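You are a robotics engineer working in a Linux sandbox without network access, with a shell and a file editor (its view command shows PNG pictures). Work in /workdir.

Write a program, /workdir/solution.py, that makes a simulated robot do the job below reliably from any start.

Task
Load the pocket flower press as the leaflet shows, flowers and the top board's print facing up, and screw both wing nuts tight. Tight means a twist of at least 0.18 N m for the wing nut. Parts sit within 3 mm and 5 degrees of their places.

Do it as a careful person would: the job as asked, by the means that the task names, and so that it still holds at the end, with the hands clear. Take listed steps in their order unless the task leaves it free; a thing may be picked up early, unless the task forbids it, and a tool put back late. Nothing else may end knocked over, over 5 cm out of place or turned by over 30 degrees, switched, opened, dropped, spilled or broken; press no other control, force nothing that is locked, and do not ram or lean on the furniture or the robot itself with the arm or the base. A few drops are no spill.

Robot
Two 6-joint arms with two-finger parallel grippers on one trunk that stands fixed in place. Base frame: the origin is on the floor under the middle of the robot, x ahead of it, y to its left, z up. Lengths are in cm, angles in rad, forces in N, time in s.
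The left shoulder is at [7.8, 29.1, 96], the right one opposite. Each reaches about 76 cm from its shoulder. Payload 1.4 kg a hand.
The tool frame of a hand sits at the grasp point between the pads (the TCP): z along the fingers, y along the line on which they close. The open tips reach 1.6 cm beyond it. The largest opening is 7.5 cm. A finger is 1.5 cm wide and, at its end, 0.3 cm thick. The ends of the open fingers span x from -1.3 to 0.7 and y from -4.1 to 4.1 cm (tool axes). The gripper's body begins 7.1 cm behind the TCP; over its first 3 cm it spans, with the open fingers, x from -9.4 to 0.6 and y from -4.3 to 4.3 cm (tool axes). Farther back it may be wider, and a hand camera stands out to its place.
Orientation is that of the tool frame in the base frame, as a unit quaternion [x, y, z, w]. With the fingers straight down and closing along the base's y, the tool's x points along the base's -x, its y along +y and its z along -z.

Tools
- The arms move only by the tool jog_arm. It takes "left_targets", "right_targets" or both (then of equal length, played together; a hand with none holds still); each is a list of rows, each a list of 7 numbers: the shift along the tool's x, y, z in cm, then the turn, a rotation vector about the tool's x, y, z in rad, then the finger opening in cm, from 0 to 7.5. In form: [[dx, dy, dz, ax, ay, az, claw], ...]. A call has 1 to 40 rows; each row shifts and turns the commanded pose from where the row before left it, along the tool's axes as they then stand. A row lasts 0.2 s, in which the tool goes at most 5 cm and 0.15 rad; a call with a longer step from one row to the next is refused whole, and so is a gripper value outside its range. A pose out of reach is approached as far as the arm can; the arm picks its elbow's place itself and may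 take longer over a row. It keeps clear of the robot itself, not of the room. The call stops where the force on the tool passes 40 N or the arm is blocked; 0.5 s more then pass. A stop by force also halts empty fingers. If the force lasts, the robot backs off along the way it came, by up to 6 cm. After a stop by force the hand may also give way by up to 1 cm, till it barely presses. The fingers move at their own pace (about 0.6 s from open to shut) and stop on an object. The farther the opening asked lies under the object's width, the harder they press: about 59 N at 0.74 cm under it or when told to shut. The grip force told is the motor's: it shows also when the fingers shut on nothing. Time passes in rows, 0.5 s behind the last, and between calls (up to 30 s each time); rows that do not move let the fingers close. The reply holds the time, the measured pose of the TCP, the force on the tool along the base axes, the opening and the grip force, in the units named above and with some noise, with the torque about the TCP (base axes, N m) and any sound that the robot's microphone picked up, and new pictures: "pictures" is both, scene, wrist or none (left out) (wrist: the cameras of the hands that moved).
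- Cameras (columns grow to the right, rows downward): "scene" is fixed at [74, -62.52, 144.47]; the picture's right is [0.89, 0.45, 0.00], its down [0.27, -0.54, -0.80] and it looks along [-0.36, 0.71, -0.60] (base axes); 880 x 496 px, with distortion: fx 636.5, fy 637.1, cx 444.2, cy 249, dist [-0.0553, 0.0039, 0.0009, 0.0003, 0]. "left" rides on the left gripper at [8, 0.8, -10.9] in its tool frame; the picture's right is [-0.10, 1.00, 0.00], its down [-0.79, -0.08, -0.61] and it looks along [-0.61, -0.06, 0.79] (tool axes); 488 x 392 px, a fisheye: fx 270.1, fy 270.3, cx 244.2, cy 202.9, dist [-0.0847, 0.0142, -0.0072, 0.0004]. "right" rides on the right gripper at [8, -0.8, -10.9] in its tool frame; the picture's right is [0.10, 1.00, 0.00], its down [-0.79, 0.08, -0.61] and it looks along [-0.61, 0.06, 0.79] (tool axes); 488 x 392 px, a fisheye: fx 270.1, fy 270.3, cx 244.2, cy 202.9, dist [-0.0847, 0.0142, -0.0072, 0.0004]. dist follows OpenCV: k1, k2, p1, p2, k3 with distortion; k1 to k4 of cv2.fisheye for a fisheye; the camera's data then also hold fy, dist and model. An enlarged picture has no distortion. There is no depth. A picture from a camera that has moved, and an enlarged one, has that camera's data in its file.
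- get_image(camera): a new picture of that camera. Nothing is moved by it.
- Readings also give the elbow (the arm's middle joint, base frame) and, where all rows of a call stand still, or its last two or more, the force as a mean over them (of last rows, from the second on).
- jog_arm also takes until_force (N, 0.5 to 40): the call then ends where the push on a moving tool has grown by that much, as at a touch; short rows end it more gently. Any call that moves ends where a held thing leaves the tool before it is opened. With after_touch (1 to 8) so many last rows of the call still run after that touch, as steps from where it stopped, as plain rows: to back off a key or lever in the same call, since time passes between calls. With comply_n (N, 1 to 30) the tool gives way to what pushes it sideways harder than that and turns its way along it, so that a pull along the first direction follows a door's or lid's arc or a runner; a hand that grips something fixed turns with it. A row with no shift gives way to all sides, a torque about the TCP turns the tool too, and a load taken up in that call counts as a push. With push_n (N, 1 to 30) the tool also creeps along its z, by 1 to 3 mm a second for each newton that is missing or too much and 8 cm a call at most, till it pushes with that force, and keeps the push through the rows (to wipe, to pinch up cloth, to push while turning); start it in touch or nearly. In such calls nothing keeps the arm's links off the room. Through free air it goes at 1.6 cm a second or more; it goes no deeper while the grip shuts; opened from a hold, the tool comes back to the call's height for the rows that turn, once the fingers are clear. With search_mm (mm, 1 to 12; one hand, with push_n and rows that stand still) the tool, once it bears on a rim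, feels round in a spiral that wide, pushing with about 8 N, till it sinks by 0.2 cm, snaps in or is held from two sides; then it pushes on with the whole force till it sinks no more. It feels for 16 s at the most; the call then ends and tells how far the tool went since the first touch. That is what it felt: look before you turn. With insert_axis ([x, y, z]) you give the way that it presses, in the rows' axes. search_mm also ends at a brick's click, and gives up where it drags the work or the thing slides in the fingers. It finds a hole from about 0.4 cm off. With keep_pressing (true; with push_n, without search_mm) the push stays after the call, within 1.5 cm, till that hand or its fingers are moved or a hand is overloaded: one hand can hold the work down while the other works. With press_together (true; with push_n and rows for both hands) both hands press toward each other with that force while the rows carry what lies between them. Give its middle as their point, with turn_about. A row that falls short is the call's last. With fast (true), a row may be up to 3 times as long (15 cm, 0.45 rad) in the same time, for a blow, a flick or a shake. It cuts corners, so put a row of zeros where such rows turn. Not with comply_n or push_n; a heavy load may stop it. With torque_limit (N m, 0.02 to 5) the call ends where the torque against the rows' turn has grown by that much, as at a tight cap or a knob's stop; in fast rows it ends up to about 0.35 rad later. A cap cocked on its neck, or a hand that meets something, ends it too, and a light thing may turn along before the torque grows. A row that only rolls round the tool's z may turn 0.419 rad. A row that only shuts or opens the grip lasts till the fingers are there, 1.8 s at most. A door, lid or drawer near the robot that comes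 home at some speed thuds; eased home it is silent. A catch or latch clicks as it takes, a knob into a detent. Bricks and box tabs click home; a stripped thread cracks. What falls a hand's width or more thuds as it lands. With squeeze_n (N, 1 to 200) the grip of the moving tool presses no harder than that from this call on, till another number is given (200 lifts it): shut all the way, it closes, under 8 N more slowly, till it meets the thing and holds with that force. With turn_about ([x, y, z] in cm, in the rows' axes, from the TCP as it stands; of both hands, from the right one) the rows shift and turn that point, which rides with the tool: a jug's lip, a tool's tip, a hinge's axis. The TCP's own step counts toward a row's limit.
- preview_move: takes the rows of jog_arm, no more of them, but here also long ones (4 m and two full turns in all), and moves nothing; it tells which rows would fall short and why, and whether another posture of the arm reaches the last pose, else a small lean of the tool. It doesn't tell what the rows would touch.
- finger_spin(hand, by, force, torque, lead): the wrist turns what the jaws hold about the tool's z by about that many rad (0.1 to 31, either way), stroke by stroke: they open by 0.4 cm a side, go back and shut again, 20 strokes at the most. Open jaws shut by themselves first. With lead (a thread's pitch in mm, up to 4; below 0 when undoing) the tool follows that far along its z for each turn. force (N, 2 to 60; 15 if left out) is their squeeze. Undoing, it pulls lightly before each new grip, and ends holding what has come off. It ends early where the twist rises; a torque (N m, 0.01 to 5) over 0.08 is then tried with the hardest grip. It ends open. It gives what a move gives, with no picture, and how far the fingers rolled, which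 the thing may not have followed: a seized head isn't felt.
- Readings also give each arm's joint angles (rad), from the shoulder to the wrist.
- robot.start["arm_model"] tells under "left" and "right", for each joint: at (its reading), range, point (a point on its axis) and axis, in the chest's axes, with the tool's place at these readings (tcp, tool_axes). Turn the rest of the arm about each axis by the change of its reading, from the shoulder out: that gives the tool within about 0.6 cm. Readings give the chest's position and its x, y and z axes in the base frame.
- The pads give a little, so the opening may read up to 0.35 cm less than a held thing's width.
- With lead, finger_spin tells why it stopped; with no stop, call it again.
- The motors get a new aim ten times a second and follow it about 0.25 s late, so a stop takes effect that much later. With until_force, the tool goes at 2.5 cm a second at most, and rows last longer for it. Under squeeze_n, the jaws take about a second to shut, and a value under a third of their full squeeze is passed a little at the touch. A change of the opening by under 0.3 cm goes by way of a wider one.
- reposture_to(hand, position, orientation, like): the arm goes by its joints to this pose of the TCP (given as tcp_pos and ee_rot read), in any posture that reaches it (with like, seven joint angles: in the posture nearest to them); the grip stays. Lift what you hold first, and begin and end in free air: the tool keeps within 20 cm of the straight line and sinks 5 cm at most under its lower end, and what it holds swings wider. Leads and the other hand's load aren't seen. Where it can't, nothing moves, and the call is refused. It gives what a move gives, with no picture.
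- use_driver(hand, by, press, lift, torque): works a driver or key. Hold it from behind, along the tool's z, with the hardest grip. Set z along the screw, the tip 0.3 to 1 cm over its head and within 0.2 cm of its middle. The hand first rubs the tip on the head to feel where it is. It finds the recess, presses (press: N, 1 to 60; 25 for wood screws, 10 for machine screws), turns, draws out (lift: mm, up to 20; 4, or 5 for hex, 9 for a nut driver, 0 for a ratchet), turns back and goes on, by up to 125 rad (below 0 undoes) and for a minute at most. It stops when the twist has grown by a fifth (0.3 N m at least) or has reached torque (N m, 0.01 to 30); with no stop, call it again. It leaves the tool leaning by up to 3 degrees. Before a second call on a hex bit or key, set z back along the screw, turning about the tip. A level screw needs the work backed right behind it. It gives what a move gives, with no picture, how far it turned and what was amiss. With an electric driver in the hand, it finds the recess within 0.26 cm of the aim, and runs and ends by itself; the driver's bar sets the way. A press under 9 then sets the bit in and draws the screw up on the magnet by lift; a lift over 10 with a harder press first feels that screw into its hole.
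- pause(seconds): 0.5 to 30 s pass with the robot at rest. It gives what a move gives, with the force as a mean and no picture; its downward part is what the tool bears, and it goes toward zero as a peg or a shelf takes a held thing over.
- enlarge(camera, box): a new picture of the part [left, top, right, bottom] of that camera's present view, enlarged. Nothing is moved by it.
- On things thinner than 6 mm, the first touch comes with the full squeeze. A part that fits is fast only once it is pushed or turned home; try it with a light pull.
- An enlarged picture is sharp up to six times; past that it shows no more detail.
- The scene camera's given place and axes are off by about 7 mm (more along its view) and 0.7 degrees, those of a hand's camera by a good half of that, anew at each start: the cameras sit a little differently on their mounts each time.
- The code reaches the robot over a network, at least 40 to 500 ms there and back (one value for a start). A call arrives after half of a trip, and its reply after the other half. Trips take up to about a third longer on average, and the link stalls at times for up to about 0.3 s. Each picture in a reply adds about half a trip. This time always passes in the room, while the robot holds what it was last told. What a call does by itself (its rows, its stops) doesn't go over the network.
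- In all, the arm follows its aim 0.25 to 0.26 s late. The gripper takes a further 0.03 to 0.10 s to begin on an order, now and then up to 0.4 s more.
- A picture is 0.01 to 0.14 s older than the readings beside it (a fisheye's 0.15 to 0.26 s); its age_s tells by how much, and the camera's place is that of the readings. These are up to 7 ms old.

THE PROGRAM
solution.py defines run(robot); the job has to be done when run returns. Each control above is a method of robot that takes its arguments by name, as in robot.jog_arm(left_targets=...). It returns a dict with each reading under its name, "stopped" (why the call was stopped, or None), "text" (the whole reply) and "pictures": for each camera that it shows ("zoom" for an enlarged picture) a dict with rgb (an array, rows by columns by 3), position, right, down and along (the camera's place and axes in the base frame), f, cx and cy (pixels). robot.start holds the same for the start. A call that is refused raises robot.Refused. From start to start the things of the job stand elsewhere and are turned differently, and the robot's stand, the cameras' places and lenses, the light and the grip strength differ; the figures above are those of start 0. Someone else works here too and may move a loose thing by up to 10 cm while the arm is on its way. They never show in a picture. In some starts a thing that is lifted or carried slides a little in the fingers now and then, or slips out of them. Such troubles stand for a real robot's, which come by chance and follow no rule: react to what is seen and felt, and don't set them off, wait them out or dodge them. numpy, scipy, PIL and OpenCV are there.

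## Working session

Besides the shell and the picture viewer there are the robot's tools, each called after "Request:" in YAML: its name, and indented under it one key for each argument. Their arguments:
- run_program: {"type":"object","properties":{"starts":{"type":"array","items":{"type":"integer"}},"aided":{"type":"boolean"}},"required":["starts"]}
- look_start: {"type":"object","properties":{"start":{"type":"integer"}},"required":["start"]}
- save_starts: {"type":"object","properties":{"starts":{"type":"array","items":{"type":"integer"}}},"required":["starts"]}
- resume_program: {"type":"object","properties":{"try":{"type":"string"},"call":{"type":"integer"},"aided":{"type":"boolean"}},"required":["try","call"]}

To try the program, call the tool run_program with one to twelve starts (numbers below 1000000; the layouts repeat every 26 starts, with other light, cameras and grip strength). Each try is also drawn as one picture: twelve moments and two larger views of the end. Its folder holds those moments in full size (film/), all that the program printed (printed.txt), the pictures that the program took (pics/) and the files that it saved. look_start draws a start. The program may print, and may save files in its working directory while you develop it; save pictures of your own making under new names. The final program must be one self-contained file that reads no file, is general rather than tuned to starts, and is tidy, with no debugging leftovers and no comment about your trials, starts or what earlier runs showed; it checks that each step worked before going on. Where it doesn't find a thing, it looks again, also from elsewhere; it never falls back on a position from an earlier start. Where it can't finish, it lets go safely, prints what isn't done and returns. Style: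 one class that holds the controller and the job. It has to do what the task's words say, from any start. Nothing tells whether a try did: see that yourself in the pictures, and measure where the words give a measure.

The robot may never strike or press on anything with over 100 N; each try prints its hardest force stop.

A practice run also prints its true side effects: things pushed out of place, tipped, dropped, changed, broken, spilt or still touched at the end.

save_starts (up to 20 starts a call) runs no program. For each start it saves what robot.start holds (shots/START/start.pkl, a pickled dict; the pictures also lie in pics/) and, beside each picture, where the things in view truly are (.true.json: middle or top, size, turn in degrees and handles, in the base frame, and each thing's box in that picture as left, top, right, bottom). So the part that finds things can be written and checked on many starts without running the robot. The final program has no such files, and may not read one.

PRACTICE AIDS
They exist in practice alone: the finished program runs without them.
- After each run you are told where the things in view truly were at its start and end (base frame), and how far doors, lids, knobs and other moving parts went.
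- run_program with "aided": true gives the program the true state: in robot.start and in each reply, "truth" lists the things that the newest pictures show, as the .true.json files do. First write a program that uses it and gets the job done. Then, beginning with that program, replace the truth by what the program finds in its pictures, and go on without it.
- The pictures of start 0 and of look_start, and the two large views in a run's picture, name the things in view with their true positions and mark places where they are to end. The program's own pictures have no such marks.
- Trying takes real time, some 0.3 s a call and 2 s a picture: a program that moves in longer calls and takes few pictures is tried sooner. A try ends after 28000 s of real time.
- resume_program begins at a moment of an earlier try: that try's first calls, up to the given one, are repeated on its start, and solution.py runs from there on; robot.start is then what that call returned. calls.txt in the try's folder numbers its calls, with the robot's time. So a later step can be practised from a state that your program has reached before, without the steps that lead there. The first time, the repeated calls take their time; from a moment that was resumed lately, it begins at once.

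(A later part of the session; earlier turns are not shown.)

```bash
cd /workdir; cat src/d_shapes.py src/e_find.py; cat dev/src_031/j_screw.py | sed -n '/def hold_press/,$p'
```

```text
# The kit's measures in cm. Each shape's origin is the middle of its top face, x along its length.
TABLE = 76.0
LENGTH, WIDTH = 16.0, 5.2
HOLE_X, HOLE_RADIUS = 6.6, 0.385
BASE_TOP, BASE_PLATE, BOLT_HEIGHT, BOLT_RADIUS = 2.2, 1.4, 3.6, 0.3
REST_HEIGHT = 1.6
THICKNESS = {"fern": 0.4, "vent": 0.4, "daisy": 0.4, "board": 1.0}
FACES = {"fern": "fern", "vent": "plain", "daisy": "daisy", "board": "board"}
LAYERS = ["fern", "vent", "daisy", "vent", "board"]
WOOD_BEVEL, CARD_BEVEL = 0.1, 0.02
WASHER, WASHER_RADIUS = 0.4, 1.1
HUB, HUB_RADIUS, WING_HALF = 0.8, 0.68, 0.14
WING = np.array([(0.62, -0.65), (1.1, -0.37), (1.69, 0.31), (1.63, 0.9), (1.4, 1.07), (1.08, 1.02), (0.88, 0.9), (0.55, 0.0)])
LEAF_SPOTS, BARE_SPOTS = [(1.6, 0.75), (2.95, 0.9), (3.9, 0.0)], [(0.0, 0.9), (0.5, 1.3), (4.3, 1.3), (4.9, 0.8)]


def bolt_shape(eye, x, bare_from=0.0, weight=2.0):
    foot = np.array([x, 0.0, bare_from])
    tip = np.array([x, 0.0, BOLT_HEIGHT])
    away = tip - eye
    steep = abs(away[2]) > np.hypot(*away[:2])
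    edges = [arc(tip - UP * 0.1, BOLT_RADIUS, 20, 0, weight, facing=away) if steep
             else arc(tip, BOLT_RADIUS - 0.1, 16, 0, weight, facing=away, limit=0.4)]
    if np.hypot(*away[:2]) > 0.12 * abs(away[2]) and bare_from < BOLT_HEIGHT - 0.3:
        edges.append(cylinder_sides(eye, foot, BOLT_RADIUS, BOLT_HEIGHT - 0.1 - bare_from, weight / 2))
    return np.vstack(edges)


def press_shape(eye, top=np.eye(4), lid=True, washers=()):
    """The base with its feet and bolts, a stack on it whose top face lies at `top`, and washers at these ends."""
    stack = top[2, 3]
    plate = slab(eye - UP * stack, LENGTH, WIDTH, BASE_PLATE + stack, WOOD_BEVEL if stack < 0.1 or stack > 2 else CARD_BEVEL)
    upper = plate[:, 2] > -0.15
    feet = np.vstack([moved(slab(eye - foot, 2.2, 7.2, BASE_TOP - BASE_PLATE, WOOD_BEVEL, 0.2), frame(foot))
                      for foot in (np.array([x, 0.0, -BASE_PLATE]) for x in (-HOLE_X, HOLE_X))])
    body = prism([(-8.15, -2.75), (8.15, -2.75), (8.15, 2.75), (-8.15, 2.75)], -BASE_PLATE - 0.1, stack)
    edges = [moved(plate[upper & lid], top), moved(plate[~upper], frame(UP * stack)), unhidden(feet, eye, body) * np.r_[np.ones(10), 0.7]]
    for end in (-1, 1):
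        seat = np.array([end * HOLE_X, 0, stack + WASHER])
        edges.append(arc(seat, WASHER_RADIUS, 30, 0, 1.5, facing=eye - seat, limit=-0.3) if end in washers
                     else bolt_shape(eye, end * HOLE_X, stack))
    return np.vstack(edges)


def card_shape(eye, thickness=0.4, holes=(-HOLE_X, HOLE_X)):
    rims = [arc(np.array([x, 0.0, 0.0]), HOLE_RADIUS, 20, 0, 1.5, sense=-1) for x in holes]
    return np.vstack([slab(eye, LENGTH, WIDTH, thickness, WOOD_BEVEL if thickness > 0.5 else CARD_BEVEL), *rims])


def drum(radius, low, high, count=12):
    return np.vstack([arc(UP * height, radius, count)[:, :3] for height in (low, high)])


def drum_edges(eye, radius, height):
    return np.vstack([arc(np.zeros(3), radius, 48, 0, 0.8), arc(-UP * height, radius, 48, 0, 0.5, facing=eye, limit=0.3),
                      cylinder_sides(eye, -UP * height, radius, height, 0.7, 0.12)])


def washer_shape(eye, threaded=False):
    edges = drum_edges(eye, WASHER_RADIUS, WASHER)
    if threaded:
        return unhidden(edges, eye, prism(drum(BOLT_RADIUS + 0.05, 0, 0)[:12, :2], 0, 0.65))
    return np.vstack([edges, arc(np.zeros(3), 0.35, 16, 0, 1.5, sense=-1)])


def nut_shape(eye):
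    """A wing nut; its origin is the middle of the hub's top, its x along the wings."""
    edges = [drum_edges(eye, HUB_RADIUS, HUB), arc(np.zeros(3), 0.33, 16, 0, 1.5, sense=-1)]
    bodies = [prism(drum(HUB_RADIUS - 0.02, 0, 0)[:12, :2], 0.02 - HUB, -0.02)]
    near = np.copysign(WING_HALF, eye[1])
    for corners in (WING, WING[::-1] * [-1, 1]):
        planes = prism(corners, -WING_HALF, WING_HALF, (0, 2, 1))
        bodies.append(planes - [0, 0, 0, 0.02])
        for a, b, plane in zip(corners, np.roll(corners, -1, 0), planes):
            lit = plane[:3] @ eye > plane[3]
            edges += [line((a[0], y, a[1]), (b[0], y, b[1]), plane[:3], 0, weight, 0.11)
                      for y, weight in ([(near, 0.5), (-near, 1.0)] if lit else [(near, 1.0)])]
    return unhidden(np.vstack(edges), eye, *bodies)


def finger_shape(opening):
    """The fingers' outline in the tool frame, as the hand's camera sees it."""
    edges = []
    for side in (1, -1):
        def at(x, out, z):
            return x, side * (opening / 2 + out), z
        edges += [line(at(0.7, 0.215, 0.8), at(0.7, 0.5, -0.8), (0, side, 0), 0.0, 1, 0.11),
                  line(at(0.7, 0.69, -1.6), at(0.7, 2.02, -4.8), (0, side, 0), 0.3, 1, 0.19),
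                  line(at(-1.346, 0, 0.8), at(-3.689, 0, -2.8), (0, -side, 0), 0.0, 1, 0.15),
                  line(at(0.7, -0.05, 1.17), at(0.7, 0.2, 1.17), (0, 0, 1), 0.0, 1, 0.049)]
    return np.vstack(edges)


def hand_bodies(opening, margin):
    """Convex bodies in the tool frame that enclose the fingers and the gripper's front."""
    bodies = [box((-9.4, 0.7), (-6.3, 6.3), (-6.3 + margin, -11.0))]
    for side in (1, -1):
        inner = opening / 2 - margin
        rings = [box((-back - margin, 0.7 + margin), (side * inner, side * (opening / 2 + out + margin)), (z,))
                 for back, out, z in ((0.7, 0.3, 1.5 + margin), (2.8, 0.6, -1.3), (6.0, 2.3, -5.2), (7.0, 2.3, -7.0))]
        bodies += [np.vstack(pair) for pair in zip(rings, rings[1:])]
    return bodies


# A small part's outline, its origin's height over its underside, the height at which it is pinched, its width there,
# the ways it may be turned, and its bulk.
PARTS = {"washer": Record(shape=washer_shape, height=WASHER, spot=-WASHER / 2, width=2 * WASHER_RADIUS, turns=[np.eye(3)],
                          bodies=[drum(1.2, -0.45, 0.05)]),
         "nut": Record(shape=nut_shape, height=HUB, spot=0.0, width=2 * HUB_RADIUS, turns=[turn(UP * np.pi * k / 14) for k in range(14)],
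                       bodies=[drum(0.76, -0.85, 0.05)] + [
                           np.array([(side * x * 1.04, y, z) for x, z in WING for y in (-0.22, 0.22)]) for side in (1, -1)])}


def top_down(view, pose, xs, ys):
    """The picture as it falls on the xy plane of `pose` (rows along y), and where it is valid."""
    points = apply(pose, np.dstack([*np.meshgrid(xs, ys), np.zeros((len(ys), len(xs)))]))
    pixels = project(view, points)
    valid = np.all((pixels > 1) & (pixels < view.size - 2), -1) & ((points - view.pose[:3, 3]) @ view.pose[:3, 2] > 1)
    if view.hidden is not None:
        valid &= sample(view.hidden, pixels) < 0.05
    return tones(np.log(sample(view.image, pixels))), valid


def find_plates(view, middle, radius, length, width, grain=0.2, slack=0.2, count=10):
    """Level poses of plain-bordered rectangles round `middle`, best first, each with its score."""
    axis = np.arange(-radius, radius + grain / 2, grain)
    image, valid = top_down(view, frame(middle), axis, axis)
    valid = cv2.erode(valid.astype(np.float32), np.ones((5, 5)))
    image = cv2.GaussianBlur(image, (0, 0), 0.7)
    gy, gx = np.gradient(image, axis=(0, 1))
    xx, xy, yy = ((a * b).sum(2) for a, b in ((gx, gx), (gx, gy), (gy, gy)))
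    usual = cv2.GaussianBlur(np.sqrt(xx + yy) * valid, (0, 0), 4 / grain) / (cv2.GaussianBlur(valid, (0, 0), 4 / grain) + 1e-6)
    floor = (0.5 * usual) ** 2 + 1e-5
    layers = np.dstack([xx, xy, yy, floor])
    size, cells = len(axis), lambda cm: max(1, int(round(cm / grain)))
    best, best_yaw = np.zeros((size, size), np.float32), np.zeros((size, size), np.float32)

    def pair(edge, busy, span, gap):
        """Scores of two parallel edges that run along the rows, `gap` apart, with plain bands inside them."""
        edge, calm = (cv2.blur(a, (cells(span) | 1, 1)) for a in (edge, 1 - busy))
        calm = cv2.blur(calm, (1, cells(0.4) | 1))
        sides = [cv2.dilate(edge * np.roll(calm, s * cells(0.7), 0), np.ones((2 * cells(slack + 0.01 * gap) + 1, 1))) for s in (1, -1)]
        return np.roll(sides[0], -cells(gap / 2), 0), np.roll(sides[1], cells(gap / 2), 0)

    for yaw in np.radians(np.arange(-90, 90, 3)):
        spin = cv2.getRotationMatrix2D(((size - 1) / 2, (size - 1) / 2), np.degrees(yaw), 1.0)
        xx, xy, yy, floor = cv2.split(cv2.warpAffine(layers, spin, (size, size)))
        shown = cv2.warpAffine(valid, spin, (size, size))
        c, s = np.float32(np.cos(yaw)), np.float32(np.sin(yaw))
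        along = c * c * xx + 2 * c * s * xy + s * s * yy
        across, floor = xx + yy - along, floor + 1e-9
        busy = (xx + yy) / (xx + yy + floor) * shown + 0.4 * (1 - shown)
        blind = 0.3 * (1 - shown)
        sides = pair(across / (across + 3 * along + floor) * shown + blind, busy, length - 1.5, width)
        ends = pair((along / (along + 3 * across + floor) * shown + blind).T.copy(), busy.T.copy(), width - 1.2, length)
        score = np.maximum(sides[0] * sides[1], 0) ** 0.3 * np.maximum(ends[0] * ends[1], 0).T ** 0.2
        score = cv2.warpAffine(score, spin, (size, size), flags=cv2.WARP_INVERSE_MAP | cv2.INTER_LINEAR)
        score = cv2.blur(score, (2 * cells(slack) + 1,) * 2)
        best_yaw[score > best] = yaw
        best = np.maximum(best, score)
    x, y = np.meshgrid(axis, axis)
    best[np.hypot(x, y) > radius - length / 2] = 0
    found = []
    while len(found) < count and best.max() > 0:
        at = np.unravel_index(best.argmax(), best.shape)
        yaw = best_yaw[at]
        found.append(Record(pose=level(middle + np.array([x[at], y[at], 0]), yaw), score=float(best[at])))
        dx, dy = x - x[at], y - y[at]
        best[(np.abs(dx * np.cos(yaw) + dy * np.sin(yaw)) < length / 2) & (np.abs(dy * np.cos(yaw) - dx * np.sin(yaw)) < width * 0.75)] = 0
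    return found


def print_shares(view, pose):
    """How much of a plate's face is greener or yellower than its own border, and how dark the board's leaves show."""
    xs, ys = np.arange(-5.4, 5.5, 0.1), np.arange(-2.3, 2.31, 0.1)
    patch, valid = top_down(view, pose, xs, ys)
    rim = np.abs(ys) > 2.05
    valid = valid[~rim] & valid[rim].all(0)
    if valid.mean() < 0.3:
        return None
    border = ndimage.median_filter(np.median(patch[rim], 0), (11, 1), mode="nearest")
    light, red, yellow = (patch[~rim] - border)[valid].T
    x, y = (np.abs(a[valid]) for a in np.meshgrid(xs, ys[~rim]))
    leaf, bare = (np.any([np.hypot(x - a, y - b) < 0.25 for a, b in spots], 0) for spots in (LEAF_SPOTS, BARE_SPOTS))
    leaves = np.percentile(light[bare], 40) - np.percentile(light[leaf], 60) if leaf.any() and bare.any() else 0.0
    return Record(green=np.mean((red < -0.2) & (light < -0.1)), yellow=np.mean((yellow > 0.7) & (red > 0)), leaves=leaves,
                  plain=np.mean((np.abs(red) < 0.15) & (np.abs(yellow) < 0.2)), border=np.median(border, 0))


def plate_shape(kind):
    return press_shape if kind == "press" else (lambda eye: card_shape(eye, THICKNESS[kind]))


def face_kind(view, pose):
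    """Which print a plate's face bears; "plain" for bare wood or card."""
    face = print_shares(view, pose)
    if face is None:
        return None
    if face.green > 0.22:
        return "fern"
    if face.yellow > 0.05 and face.border[2] < 0.25:
        return "daisy"
    if face.border[2] > 0.12:
        return "board" if face.leaves > 0.2 else "plain" if face.plain > 0.88 else None
    return None


def marks_seen(fit):
    """The share of a fit's holes or bolts that lies on edges."""
    marks = fit.outline[:, 10] > 1 if fit.quality else np.zeros(0, bool)
    return fit.near[marks].mean() if marks.any() else 0.0


def identify(view, guess, spread):
    """Name and place the plate that lies about at `guess`, or return None."""
    fits = {kind: fit_shape([view], plate_shape(kind), guess, spread, (10, 4, 3)) for kind in ("press", "vent", "board")}
    best = max(fits, key=lambda kind: fits[kind].quality + 0.3 * marks_seen(fits[kind]))
    face = face_kind(view, fits[best].pose)
    kind = ("press" if best == "press" else "vent") if face == "plain" else face
    fit = fits.get(kind, fits["vent"])
    if kind is None or marks_seen(fit) < 0.6 or fit.quality < (0.55 if kind == "vent" else 0.42):
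        return None
    return Record(kind=kind, pose=fit.pose, merit=(fit.quality + marks_seen(fit)) * min(1.0, 0.5 + fit.shown))


def match_shape(view, shape, middle, radius, turns, grain=0.06):
    """Poses round `middle` at which a small shape, turned in one of the given ways, lies on edges; with their scores."""
    span = int(2.8 / grain)
    axis = np.arange(-int(radius / grain) - span, int(radius / grain) + span + 1) * grain
    image, valid = top_down(view, frame(middle), axis, axis)
    gy, gx = np.gradient(cv2.GaussianBlur(image, (0, 0), 1.0), axis=(0, 1))
    xx, xy, yy = ((a * b).sum(2) for a, b in ((gx, gx), (gx, gy), (gy, gy)))
    scale = cv2.erode(valid.astype(np.float32), np.ones((5, 5))) / (xx + yy + 0.025 ** 2)
    fields = [cv2.GaussianBlur(field * scale, (0, 0), 0.7) for field in (xx - yy, 2 * xy)]
    eye, scores = view.pose[:3, 3] - middle, []
    for rotation in turns:
        outline = moved(shape(eye @ rotation), frame(rotation=rotation))
        spots, ahead = ((eye + (points - eye) * eye[2] / (eye[2] - points[:, 2:]))[:, :2]
                        for points in (outline[:, :3], outline[:, :3] + 0.01 * outline[:, 3:6]))
        angle = 2 * np.arctan2(*(ahead - spots).T[::-1])
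        cells = np.clip(np.round(spots / grain).astype(int) + span, 0, 2 * span)
        score = 0.0
        for field, wanted in zip(fields, (-np.cos(angle), -np.sin(angle))):
            kernel = np.zeros((2 * span + 1,) * 2, np.float32)
            np.add.at(kernel, (cells[:, 1], cells[:, 0]), wanted * outline[:, 10] / outline[:, 10].sum())
            score = score + cv2.filter2D(field, -1, kernel)
        scores.append(score[span:-span, span:-span])
    best, which = np.max(scores, 0), np.argmax(scores, 0)
    rows, columns = np.nonzero((best == cv2.dilate(best, np.ones((21, 21)))) & (best > 0.3))
    return [Record(pose=frame(middle + [axis[span + column], axis[span + row], 0], turns[which[row, column]]), score=best[row, column])
            for row, column in zip(rows, columns)]


def find_parts(view, kind, middle, radius, tile=4.0):
    """The upright washers or nuts that a picture shows round a point, best first."""
    steps = np.arange(-np.ceil(radius / tile / 2 - 0.5), np.ceil(radius / tile / 2 - 0.5) + 1) * 2 * tile
    middles = [middle + [x, y, 0] for x in steps for y in steps if np.hypot(x, y) < radius + tile]
    matches = [match for at in middles for match in match_shape(view, PARTS[kind].shape, at, tile, PARTS[kind].turns)]
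    found = []
    for match in sorted(matches, key=lambda match: -match.score)[:8]:
        fit = fit_shape([view], PARTS[kind].shape, match.pose, [0.8, 0.8, 1.2, 0.02, 0.02, 0.15], (8, 4, 3))
        new = all(np.linalg.norm((fit.pose - other.pose)[:2, 3]) > 1 for other in found)
        if new and fit.quality + match.score > 1.12 and fit.shown > 0.7:
            found.append(Record(kind=kind, pose=fit.pose, merit=fit.quality + match.score))
    return sorted(found, key=lambda part: -part.merit)
    def hold_press(self, arm):
        """Keep the press from turning: the left hand takes the top board by its sides, the right hand its tight nut."""
        end = self.own_end(arm)
        for _ in range(3):
            self.locate_press(arm)
            if arm is self.left:
                press = self.facing(arm, self.press)
                grip = press @ self.holding(np.array([-5.6, 0, self.stack - 0.3]), 0.62, 0.45)
                self.travel(arm, shifted(grip, UP * 5), OPEN)
                self.move(arm, grip, pace=0.5)
                self.settle(arm, grip, tolerance=(0.12, 0.12, 0.02, 0.015), tries=5)
                self.grip(arm, 0.0, HOLD_SQUEEZE)
                if abs(arm.width - WIDTH) < 0.3:
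                    return
            else:
                swing = self.plan_swing(arm, end)
                nut = self.reach_nut(arm, end, swing)
                if nut is not None:
                    heading = swing.low + (yaw_of(nut) - swing.low) % (np.pi / 2)
                    nut = self.ring_nut(arm, nut, heading, max(swing.pitch, 0.55))[0]
                if nut is not None:
                    self.grip(arm, 0.0, HOLD_SQUEEZE)
                    if self.holds_nut(arm, nut):
                        return
            self.let_go(arm)
        raise Unfinished("the press could not be held")

    def turn_gripped(self, arm, nut, angle):
        """Turn the gripped nut clockwise by up to `angle`. Returns the twist it bore, if that was enough to be tight."""
        start, axis, slack = self.tool(arm), nut[:3, 3], arm.read - self.linked(arm)
        first = self.heading(arm)
        path = [joints + slack for joints in self.arc_path(arm, start, axis, -angle, 0.05)]
        aims = self.led(arm.read, path)
        if self.jog(arm, aims + aims[-1:], torque_limit=0.22) and arm.twist < 0.25:
            return None
        twists, turned = [], wrap(first - self.heading(arm))
        while len(twists) < 40 and arm.width > 1.0:
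            turned += 0.025 if max(twists[-1:], default=0) < 0.2 else 0.008
            joints = self.arc_path(arm, start, axis, -turned, np.inf)[-1] + slack
            if turned > angle + 0.3 or not self.jog(arm, self.led(path[0], [joints]) * 4):
                break
            twists.append(arm.twist)
            if len(twists) > 1 and np.mean(twists[-2:]) > TIGHT:
                return np.mean(twists[-2:])
        return None

    def screw(self, arm):
        """Run the nut at this arm's end down by quarter turns until it is tight on its washer."""
        end = self.own_end(arm)
        swing = self.plan_swing(arm, end)
        nut = None
        for _ in range(45):
            nut = self.reach_nut(arm, end, swing) if nut is None else nut
            if nut is None:
                break
            heading = swing.high + 0.1 - (swing.high + 0.1 - yaw_of(nut)) % (np.pi / 2)
            nut, gap = self.ring_nut(arm, nut, heading, swing.pitch)
            if nut is None:
                self.let_go(arm, NUT_OPEN)
                continue
            self.grip(arm, 0.0, 200)
            first, twist = self.heading(arm), None
            if self.holds_nut(arm, nut):
                twist = self.turn_gripped(arm, nut, np.clip(wrap(first - swing.low), 0.6, np.pi / 2))
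            self.jog(arm, [arm.read] * 3)
            self.grip(arm, NUT_OPEN)
            nut = level(nut[:3, 3], yaw_of(nut) + wrap(self.heading(arm) - first))
            self.wings[end] = yaw_of(nut)
            self.note_press(shifted(self.press, nut[:3, 3] - self.bolt_tip(end)))
            if twist and (gap is None or gap < 0.15):
                self.let_go(arm, NUT_OPEN)
                return True
        self.let_go(arm, NUT_OPEN)
        return False

    def tighten(self, arm):
        """Screw the nut at this arm's end tight while the other hand holds the press."""
        holder = self.right if arm is self.left else self.left
        self.park(arm)
        self.hold_press(holder)
        tight = self.screw(arm)
        self.park(arm)
        self.let_go(holder, OPEN if holder is self.left else NUT_OPEN)
        self.park(holder)
        if not tight:
            raise Unfinished("a wing nut could not be screwed tight")
```

```bash
cd /workdir; ls runs | tail -15; ls runs/032_start30; awk '$1>=400 && $1<=600' runs/032_start30/log.txt | cut -c1-190 | head -90
```

```text
031_start12
031_start23
031_start6
032_start26
032_start29
032_start30
032_start31
032_start32
032_start33
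032_start34
032_start35
032_start37
032_start41
032_start45
032_start48
calls.txt
film
film.png
log.pkl
log.txt
pics
printed.txt
solution.py
402 CP s11 t846 wall2185
405 sight_part<404 right nut -> (48.73 -16.33 77.29 | 1.2 0.0 122.4) q 0.89 
409 sight_part<408 right nut -> (48.80 -16.42 77.31 | 1.0 -0.1 122.3) q 0.83 
411 take_part<403 right nut -> True q 0.89 0.83 3.26 p17
413 see_part_at_bolt<412 right -1 -> [34.87  8.51 81.92] q 0.83 0.86 [-6.9 -0.4 11.0]
419 see_part_at_bolt<418 right -1 -> [34.37  8.08 81.92] q 0.80 0.83 [5.7 -1.2 4.6]
430 see_part_at_bolt<429 right -1 -> [33.88  8.27 81.97] q 0.81 0.82 [1.4 -4.5 6.4]
441 see_part_at_bolt<440 right -1 -> [33.63  7.91 81.97] q 0.80 0.79 [1.1 0.2 0.9]
452 see_part_at_bolt<451 right -1 -> [33.54  7.88 81.91] q 0.83 0.84 [6.3 -1.9 8.8]
462 see_part_at_bolt<461 right -1 -> [33.4   7.7  81.95] q 0.82 0.83 [5.9 -0.3 7.2]
473 see_part_at_bolt<472 right -1 -> [33.26  7.24 81.97] q 0.77 0.80 [2.0 0.5 2.8]
484 see_part_at_bolt<483 right -1 -> [33.19  7.2  81.94] q 0.81 0.82 [5.4 -1.8 6.4]
492 thread_part<411 right -1 -> False q 0.80 0.81 0.82 
503 search_parts<495 right nut -> None q [('nut', array([40.45, -4.18, 81.39]), 1.35)]
505 sight_part<504 right nut -> (40.46 -4.21 81.81 | 1.1 -0.2 115.4) q 0.88 
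508 sight_part<507 right nut -> (40.47 -4.21 81.85 | 0.7 0.0 115.0) q 0.79 
510 take_part<503 right nut -> True q 0.88 0.79 3.26 p16
512 see_part_at_bolt<511 right -1 -> None q 0.77 0.32 False
529 locate_press SLIPPED right (26.81 6.84 91.09 | -1.0 8.6 -95.1) 1.08
529 thread_part SLIPPED right (26.81 6.84 91.09 | -1.0 8.6 -95.1) 1.08
555 search_parts<531 right nut -> None q [('washer', array([18.72, 13.45, 80.88]), 1.38), ('nut', array([29.9 ,  5.78, 82.88]), 1.38)]
557 sight_part<556 right nut -> (29.86 5.65 83.47 | 3.4 4.5 138.5) q 0.84 
561 sight_part<560 right nut -> (29.75 5.61 83.53 | 3.4 4.9 138.5) q 0.80 
563 take_part<555 right nut -> True q 0.84 0.80 3.24 p16
565 see_part_at_bolt<564 right -1 -> None q 0.78 0.39 False
```

View /workdir/start0/pics/000_scene.png

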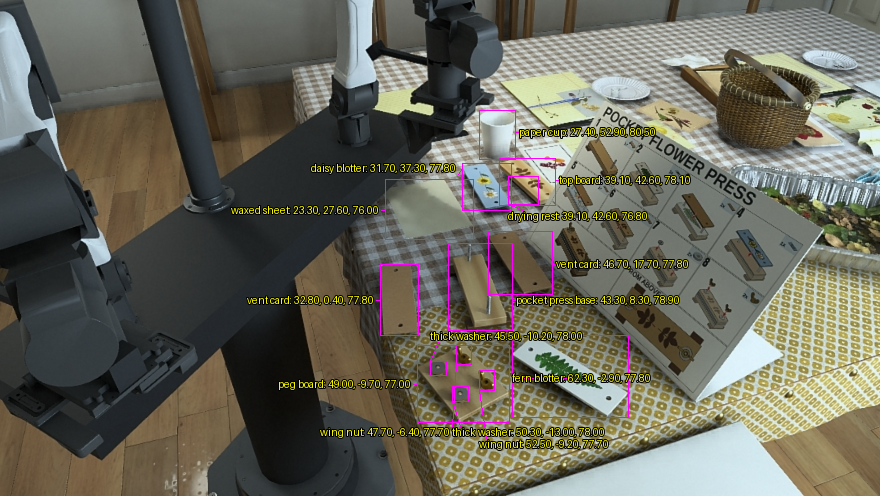

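```bash
cd /workdir/dev; cat t38.py; cat fits.py; python t38.py 032_start30 411 452
```

```text
from vis import *
L=load(sys.argv[1]); lo,hi=map(int,sys.argv[2:4]); arm=list((L['points'] or load(sys.argv[4])['points']).values())[-1][1]['right']
for r in L['log']:
    if lo<=r['n']<=hi and 'clock' in r:
        q=np.array(r['right_joint angles'])[JOINTS]; T=forward(arm,q+arm.offsets); k=r['call'][1]; rows=k.get('right_targets',[])
        print(r['n'],r['call'][0][:3],len(rows),'t%.1f'%r['clock'],apply(T,(.1,0,1.15)),'h%.1f p%.1f r%.1f'%(np.degrees(np.arctan2(T[1,1],T[0,1]))-90,np.degrees(np.arcsin(-T[2,0])),np.degrees(np.arcsin(T[2,1]))),'w',r['right_width'],r['right_finger_force'],r['right_ft_force'],r['right_torque'])
# usage: fits.py RUN cols scale selector...   (selector: call number, a-b range, or name substring)
from vis import *
def overlay(f,k=1):
    v=opened(f.view); im=cv2.resize(v.rgb,None,fx=k,fy=k,interpolation=cv2.INTER_CUBIC).copy()
    if v.hidden is not None:
        c,_=cv2.findContours(cv2.resize(v.hidden.astype(np.uint8),None,fx=k,fy=k,interpolation=cv2.INTER_NEAREST),cv2.RETR_LIST,cv2.CHAIN_APPROX_SIMPLE); cv2.drawContours(im,c,-1,(0,90,255),1)
    if f.fit.quality:
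        for (u,w),n in zip((project(v,apply(f.fit.pose,f.fit.outline[:,:3]))+.5)*k-.5,f.fit.near):
            cv2.circle(im,(int(u*8),int(w*8)),7,(0,255,0) if n>.4 else (255,0,255),-1,cv2.LINE_AA,3)
    return im
if __name__=='__main__':
    L=load(sys.argv[1]); it=[]
    def sel(f):
        for a in sys.argv[4:]:
            if a.isdigit(): ok=f.n==int(a)
            elif a[0].isdigit(): lo,hi=map(int,a.split('-')); ok=lo<=f.n<=hi
            else: ok=a in f.who
            if ok: return True
    last={}
    for f in L['fits']:
        if sel(f):
            key=(f.view.rgb.sum(),f.who.split('/')[1])
            if key not in last or f.fit.quality>=last[key].fit.quality-.02: last[key]=f
    k=float(sys.argv[3])
    sheet([('%d %s q%.2f m%.2f'%(f.n,f.who.split('/')[1][:14],f.fit.quality,marks_seen(f.fit)),overlay(f,k)) for f in last.values()],cols=int(sys.argv[2]))
411 jog 7 t862.0 [ 48.85 -16.43  80.94] h32.2 p17.5 r0.6 w 3.26 27.6 [4.6, 2.1, -0.6] [-0.04, 0.04, 0.03]
412 jog 22 t867.0 [34.4   7.86 83.7 ] h52.8 p18.5 r0.1 w 3.26 27.8 [0.5, -0.1, 0.0] [-0.01, -0.01, 0.0]
414 jog 5 t868.8 [34.93  8.55 83.02] h53.5 p18.9 r3.8 w 3.26 28.1 [-0.5, -0.6, -1.7] [0.05, -0.04, -0.01]
415 jog 3 t870.1 [34.96  8.31 82.99] h53.3 p18.5 r3.6 w 3.26 28.7 [-0.4, 0.7, -0.3] [0.0, -0.04, -0.04]
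416 jog 3 t871.3 [34.86  8.36 83.  ] h53.0 p18.3 r4.0 w 3.26 28.3 [-5.3, -6.9, -1.8] [0.05, -0.03, 0.01]
417 jog 22 t876.2 [34.82  8.45 82.49] h53.2 p18.3 r3.9 w 3.26 28.2 [-2.5, -3.6, -0.6] [0.05, -0.08, 0.0]
418 jog 4 t877.6 [34.9   8.32 83.09] h53.1 p17.9 r4.1 w 3.26 28.2 [-3.2, -4.3, -0.7] [0.01, 0.0, -0.04]
420 jog 5 t879.4 [34.38  7.88 82.46] h53.2 p18.5 r4.2 w 3.26 28.3 [-0.3, -1.1, -2.4] [-0.01, -0.02, 0.0]
421 jog 3 t880.6 [34.38  7.88 82.46] h53.3 p18.5 r4.2 w 3.26 27.8 [-3.5, -4.7, -1.8] [0.06, -0.08, 0.01]
422 jog 3 t881.8 [34.4   7.81 82.54] h53.2 p18.4 r4.3 w 3.26 28.7 [0.1, 0.9, -1.4] [-0.06, -0.07, -0.02]
423 jog 3 t882.9 [34.23  7.73 82.57] h52.8 p18.1 r4.6 w 3.26 28.2 [1.0, 3.8, -1.2] [0.02, 0.05, -0.01]
424 jog 3 t884.1 [34.26  8.01 83.09] h53.4 p19.1 r5.0 w 3.26 28.0 [3.6, 4.1, -0.8] [-0.03, 0.11, 0.03]
425 jog 3 t885.3 [34.36  7.94 83.08] h53.5 p19.1 r4.6 w 3.26 28.6 [0.4, 1.1, -0.7] [0.03, 0.02, 0.0]
426 jog 3 t886.5 [34.32  7.78 83.05] h53.2 p18.7 r4.6 w 3.26 27.8 [0.0, 0.7, -1.9] [-0.06, 0.04, -0.03]
427 jog 3 t887.6 [34.38  7.87 83.03] h53.1 p18.9 r4.6 w 3.26 28.5 [0.1, 0.4, -2.0] [0.0, 0.03, 0.01]
428 jog 22 t892.6 [34.39  8.02 82.57] h53.2 p19.1 r4.9 w 3.26 28.3 [0.7, 1.5, 1.9] [0.0, 0.02, 0.0]
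429 jog 4 t894.0 [34.37  8.06 83.32] h53.3 p18.7 r4.8 w 3.26 28.2 [4.8, 5.0, -0.5] [-0.02, 0.05, 0.0]
431 jog 4 t895.6 [34.01  8.15 82.89] h53.4 p19.4 r4.3 w 3.26 27.9 [3.6, 4.0, -0.2] [-0.05, 0.04, -0.01]
432 jog 3 t896.8 [33.85  8.01 82.78] h53.3 p18.9 r4.7 w 3.26 27.9 [-2.5, -3.7, -0.9] [0.03, 0.03, 0.02]
433 jog 3 t898.0 [34.12  8.13 82.92] h53.2 p19.4 r4.7 w 3.26 28.5 [-3.2, -5.0, -0.4] [0.06, -0.02, -0.01]
434 jog 3 t899.3 [33.98  8.08 82.9 ] h53.2 p19.1 r5.0 w 3.26 28.8 [-5.9, -5.6, -0.9] [0.09, -0.02, -0.03]
435 jog 3 t900.5 [33.99  8.25 82.91] h53.0 p19.5 r4.6 w 3.26 27.8 [-3.9, -4.7, -0.2] [0.06, -0.03, -0.07]
436 jog 3 t901.8 [34.18  8.06 83.16] h53.2 p19.6 r4.3 w 3.26 28.2 [-4.6, -5.6, -1.0] [0.0, -0.06, 0.03]
437 jog 3 t903.0 [34.08  8.13 83.17] h52.4 p19.5 r4.8 w 3.26 28.1 [-2.6, -3.1, -0.8] [0.01, -0.04, -0.02]
438 jog 3 t904.1 [34.01  8.12 83.14] h53.5 p19.3 r4.8 w 3.26 28.6 [-6.2, -7.3, -1.4] [0.04, -0.01, -0.02]
439 jog 22 t909.1 [34.09  8.19 82.46] h53.5 p19.4 r4.9 w 3.24 28.4 [-1.5, -1.9, 0.4] [-0.03, -0.14, -0.04]
440 jog 4 t910.5 [33.79  7.89 82.72] h53.6 p18.2 r5.1 w 3.24 27.8 [-0.9, 0.6, -1.3] [-0.03, 0.04, -0.04]
442 jog 4 t912.1 [33.67  7.85 82.69] h53.5 p19.5 r5.1 w 3.24 27.9 [0.1, 1.6, -0.1] [-0.02, -0.01, -0.02]
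443 jog 3 t913.3 [33.57  7.71 82.82] h53.3 p19.0 r5.1 w 3.24 27.3 [-0.6, -1.2, -0.1] [-0.02, 0.01, -0.03]
444 jog 3 t914.4 [33.86  7.94 82.83] h53.3 p20.0 r5.0 w 3.24 28.4 [-0.2, 1.2, 0.3] [-0.01, 0.04, -0.01]
445 jog 3 t915.6 [33.78  7.92 83.21] h53.1 p20.1 r5.2 w 3.24 28.2 [0.1, 0.6, 0.5] [-0.03, 0.02, -0.04]
446 jog 3 t916.8 [33.89  7.91 83.17] h53.0 p20.3 r5.2 w 3.24 28.3 [2.2, 1.8, 0.2] [-0.04, 0.04, -0.01]
447 jog 3 t918.0 [33.75  7.74 83.14] h53.3 p19.8 r5.4 w 3.24 28.4 [-0.3, -1.1, 0.3] [-0.02, -0.04, -0.06]
448 jog 3 t919.1 [33.72  7.76 83.14] h53.2 p19.8 r5.6 w 3.24 27.5 [0.6, -0.1, -0.1] [-0.03, 0.03, -0.02]
449 jog 3 t920.3 [33.8   7.76 83.16] h53.1 p19.9 r5.7 w 3.24 27.9 [0.0, 1.6, -0.7] [0.01, 0.01, -0.07]
450 jog 22 t925.5 [33.81  7.88 82.54] h53.3 p19.8 r5.8 w 3.24 27.8 [1.0, 2.3, 0.1] [0.0, 0.03, 0.02]
451 jog 4 t927.0 [34.04  8.18 83.52] h53.4 p20.0 r5.9 w 3.24 28.2 [-1.1, -1.9, -1.5] [0.06, -0.02, 0.03]
```

```bash
cd /workdir/dev; python fits.py 032_start30 4 0.5 413 419 430 441 452 473; grep -E "thread_part|see_part_at_bolt" ../runs/032_start{29,31,32,35,37,41,48}/log.txt | cut -c1-150 | sed 's/..\/runs\/032_//; s/log.txt//' | head -90
```

```text
start29/:154 see_part_at_bolt<153 right 1 -> [48.7  -4.92 81.87] q 0.89 0.61 [2.3 -0.2 13.3]
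start29/:158 see_part_at_bolt<157 right 1 -> [48.6  -4.99 81.93] q 0.84 0.77 [2.0 -0.5 -2.4]
start29/:160 see_part_at_bolt<159 right 1 -> [48.69 -4.97 81.91] q 0.82 0.68 [1.0 -0.5 4.5]
start29/:167 see_part_at_bolt<166 right 1 -> [48.57 -5.01 81.94] q 0.85 0.74 [2.6 -0.6 -2.4]
start29/:169 see_part_at_bolt<168 right 1 -> [48.74 -4.96 81.84] q 0.82 0.72 [1.0 -0.5 5.4]
start29/:179 see_part_at_bolt<178 right 1 -> [48.61 -5.02 81.93] q 0.88 0.76 [2.4 -0.2 -2.4]
start29/:181 see_part_at_bolt<180 right 1 -> [48.66 -5.02 81.94] q 0.81 0.70 [1.0 -0.1 4.3]
start29/:189 see_part_at_bolt<188 right 1 -> [48.56 -5.05 81.93] q 0.84 0.72 [2.9 0.4 -3.1]
start29/:189 thread_part<152 right 1 -> True q 0.70 0.84 0.72 
start29/:206 see_part_at_bolt<205 right -1 -> [39.08  4.22 81.81] q 0.83 0.68 [-0.4 -1.8 12.1]
start29/:214 see_part_at_bolt<213 right -1 -> [39.02  4.19 81.83] q 0.85 0.76 [0.3 0.7 -5.6]
start29/:214 thread_part<204 right -1 -> True q 0.68 0.85 0.76 
start29/:230 see_part_at_bolt<229 right 1 -> [48.76 -4.58 81.74] q 0.81 0.85 [-1.6 -6.1 12.1]
start29/:237 see_part_at_bolt<236 right 1 -> [48.59 -4.93 81.89] q 0.76 0.84 [-0.8 -0.3 -1.2]
start29/:238 thread_part<228 right 1 -> True q 0.85 0.76 0.84 
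start29/:398 see_part_at_bolt<397 right -1 -> [38.82  3.66 81.81] q 0.83 0.85 [-4.5 -0.7 11.3]
start29/:409 see_part_at_bolt<408 right -1 -> [38.65  3.47 82.08] q 0.81 0.78 [-0.3 -0.0 -1.7]
start29/:410 thread_part<396 right -1 -> True q 0.85 0.81 0.78 
start31/:183 see_part_at_bolt<182 right 1 -> [48.52 -3.18 81.75] q 0.86 0.77 [-0.9 -1.3 12.7]
start31/:193 see_part_at_bolt<192 right 1 -> [48.38 -3.12 81.84] q 0.85 0.88 [2.9 -1.4 -1.3]
start31/:195 see_part_at_bolt<194 right 1 -> [48.5  -3.08 81.78] q 0.89 0.87 [1.9 -1.2 7.6]
start31/:203 see_part_at_bolt<202 right 1 -> [48.42 -3.19 81.83] q 0.81 0.78 [0.9 0.8 -8.9]
start31/:203 thread_part<181 right 1 -> True q 0.87 0.81 0.78 
start31/:217 see_part_at_bolt<216 right -1 -> [39.05  6.02 82.07] q 0.88 0.86 [0.7 -2.8 10.8]
start31/:223 see_part_at_bolt<222 right -1 -> [39.    6.02 82.09] q 0.83 0.82 [0.0 -0.5 -1.9]
start31/:225 see_part_at_bolt<224 right -1 -> [39.05  6.09 82.1 ] q 0.82 0.85 [-0.4 -0.7 6.1]
start31/:230 see_part_at_bolt<229 right -1 -> [38.99  6.   82.11] q 0.79 0.84 [1.3 -0.1 -8.1]
start31/:230 thread_part<215 right -1 -> True q 0.85 0.79 0.84 
start31/:245 see_part_at_bolt<244 right 1 -> [48.58 -3.15 81.72] q 0.80 0.84 [-0.3 0.3 14.6]
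start31/:250 see_part_at_bolt<249 right 1 -> [48.37 -3.46 81.94] q 0.74 0.81 [-0.6 -0.2 -0.7]
start31/:251 thread_part<243 right 1 -> True q 0.84 0.74 0.81 
start31/:392 see_part_at_bolt<391 right -1 -> [39.11  5.64 81.93] q 0.80 0.82 [-7.3 -1.1 11.7]
start31/:403 see_part_at_bolt<402 right -1 -> [38.77  5.35 81.99] q 0.79 0.77 [3.5 0.2 2.7]
start31/:408 see_part_at_bolt<407 right -1 -> [38.56  5.13 82.32] q 0.81 0.76 [-0.7 0.4 -1.4]
start31/:409 thread_part<390 right -1 -> True q 0.77 0.81 0.76 
start32/:189 see_part_at_bolt<188 right 1 -> [48.83 11.25 81.76] q 0.83 0.80 [-1.1 -1.9 16.8]
start32/:194 see_part_at_bolt<193 right 1 -> [48.83 11.23 81.73] q 0.74 0.83 [-1.1 -0.3 -5.8]
start32/:194 thread_part<187 right 1 -> True q 0.80 0.74 0.83 
start32/:211 see_part_at_bolt<210 right -1 -> [38.29 19.5  82.06] q 0.89 0.78 [-0.3 -3.4 11.4]
start32/:221 see_part_at_bolt<220 right -1 -> [38.42 19.4  82.  ] q 0.89 0.78 [1.3 1.0 -1.2]
start32/:223 see_part_at_bolt<222 right -1 -> [38.43 19.37 82.09] q 0.86 0.79 [1.5 1.0 3.4]
start32/:232 see_part_at_bolt<231 right -1 -> [38.47 19.48 81.97] q 0.83 0.85 [0.8 -0.1 -5.6]
start32/:232 thread_part<209 right -1 -> True q 0.79 0.83 0.85 
start32/:257 see_part_at_bolt<256 right 1 -> [48.92 11.06 81.71] q 0.83 0.82 [-1.9 -0.2 14.3]
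start32/:262 see_part_at_bolt<261 right 1 -> [48.65 10.92 81.78] q 0.77 0.82 [-1.1 -0.3 -1.0]
start32/:263 thread_part<255 right 1 -> True q 0.82 0.77 0.82 
start32/:407 see_part_at_bolt<406 right -1 -> [38.82 19.51 81.89] q 0.87 0.88 [-4.7 3.7 10.1]
start32/:413 see_part_at_bolt<412 right -1 -> [38.62 19.64 81.94] q 0.85 0.87 [3.7 -2.3 4.7]
start32/:424 see_part_at_bolt<423 right -1 -> [38.34 19.39 82.  ] q 0.82 0.83 [-0.9 -0.6 -1.0]
start32/:425 thread_part<405 right -1 -> True q 0.87 0.82 0.83 
start35/:185 see_part_at_bolt<184 right 1 -> [50.25 -1.9  81.94] q 0.88 0.83 [2.0 -1.4 13.0]
start35/:189 see_part_at_bolt<188 right 1 -> [50.16 -1.92 81.89] q 0.84 0.78 [0.9 -0.2 -7.3]
start35/:189 thread_part<183 right 1 -> True q 0.83 0.84 0.78 
start35/:204 see_part_at_bolt<203 right -1 -> [42.89  8.99 81.99] q 0.81 0.80 [-1.5 -1.8 11.5]
start35/:209 see_part_at_bolt<208 right -1 -> [42.82  9.   82.04] q 0.78 0.74 [0.8 0.4 -8.4]
start35/:209 thread_part<202 right -1 -> True q 0.80 0.78 0.74 
start35/:225 see_part_at_bolt<224 right 1 -> [50.21 -1.76 81.78] q 0.79 0.84 [-1.9 -2.1 13.6]
start35/:236 see_part_at_bolt<235 right 1 -> [49.94 -2.22 81.95] q 0.78 0.80 [-0.7 0.0 -0.8]
start35/:237 thread_part<223 right 1 -> True q 0.84 0.78 0.80 
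start35/:365 see_part_at_bolt<364 right -1 -> None q 0.84 0.38 False
start35/:370 see_part_at_bolt<369 right -1 -> [42.46  8.68 81.94] q 0.83 0.82 [0.2 1.6 12.7]
start35/:381 see_part_at_bolt<380 right -1 -> [42.11  8.41 81.97] q 0.79 0.80 [0.6 -0.2 -1.3]
start35/:382 thread_part<363 right -1 -> True q 0.82 0.79 0.80 
start37/:162 see_part_at_bolt<161 right 1 -> [48.27 -7.83 81.8 ] q 0.90 0.76 [1.6 -0.9 13.7]
start37/:167 see_part_at_bolt<166 right 1 -> [48.25 -7.79 81.79] q 0.84 0.71 [1.8 -1.4 -1.4]
start37/:169 see_part_at_bolt<168 right 1 -> [48.3  -7.8  81.85] q 0.84 0.73 [-1.2 -1.0 1.8]
start37/:173 see_part_at_bolt<172 right 1 -> [48.27 -7.79 81.8 ] q 0.81 0.77 [0.3 -0.1 -7.3]
start37/:173 thread_part<160 right 1 -> True q 0.73 0.81 0.77 
start37/:191 see_part_at_bolt<190 right -1 -> [39.48  1.91 81.74] q 0.81 0.76 [-2.6 -1.1 16.7]
start37/:195 see_part_at_bolt<194 right -1 -> [39.27  1.81 81.83] q 0.90 0.74 [3.3 -1.4 -0.7]
start37/:197 see_part_at_bolt<196 right -1 -> [39.32  1.9  81.82] q 0.86 0.79 [2.0 -1.8 5.7]
start37/:206 see_part_at_bolt<205 right -1 -> [39.29  1.75 81.92] q 0.78 0.77 [0.9 0.7 -8.4]
start37/:206 thread_part<189 right -1 -> True q 0.79 0.78 0.77 
start37/:220 see_part_at_bolt<219 right 1 -> [48.28 -7.69 81.72] q 0.81 0.84 [-2.1 -3.6 12.2]
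start37/:227 see_part_at_bolt<226 right 1 -> [48.05 -8.13 81.9 ] q 0.79 0.81 [-0.9 -0.2 -0.8]
start37/:228 thread_part<218 right 1 -> True q 0.84 0.79 0.81 
start37/:362 see_part_at_bolt<361 right -1 -> [39.04  1.17 81.84] q 0.84 0.89 [-10.8 -3.2 11.5]
start37/:373 see_part_at_bolt<372 right -1 -> [38.45  0.95 82.09] q 0.81 0.78 [0.3 -0.1 -1.1]
start37/:374 thread_part<360 right -1 -> True q 0.89 0.81 0.78 
start41/:161 see_part_at_bolt<160 right 1 -> [49.95  2.2  81.86] q 0.86 0.75 [2.1 -2.3 13.3]
start41/:166 see_part_at_bolt<165 right 1 -> [49.86  2.26 81.87] q 0.82 0.69 [3.5 -1.4 -1.6]
start41/:168 see_part_at_bolt<167 right 1 -> [49.91  2.27 81.87] q 0.87 0.71 [2.0 -1.5 2.9]
start41/:173 see_part_at_bolt<172 right 1 -> [49.83  2.17 81.87] q 0.87 0.64 [2.3 0.5 -5.7]
start41/:173 thread_part<159 right 1 -> True q 0.71 0.87 0.64 
start41/:188 see_part_at_bolt<187 right -1 -> [39.55 10.5  81.95] q 0.85 0.75 [-1.5 -0.5 12.7]
start41/:194 see_part_at_bolt<193 right -1 -> [39.44 10.41 82.02] q 0.80 0.77 [2.2 -0.1 -7.5]
start41/:194 thread_part<186 right -1 -> True q 0.75 0.80 0.77 
start41/:210 see_part_at_bolt<209 right 1 -> [50.02  2.31 81.7 ] q 0.81 0.82 [-1.8 -0.2 14.0]
start41/:221 see_part_at_bolt<220 right 1 -> [50.04  2.34 81.75] q 0.79 0.79 [4.4 -0.4 4.6]
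start41/:232 see_part_at_bolt<231 right 1 -> [49.69  2.13 81.79] q 0.78 0.78 [0.8 -0.2 -1.3]
```

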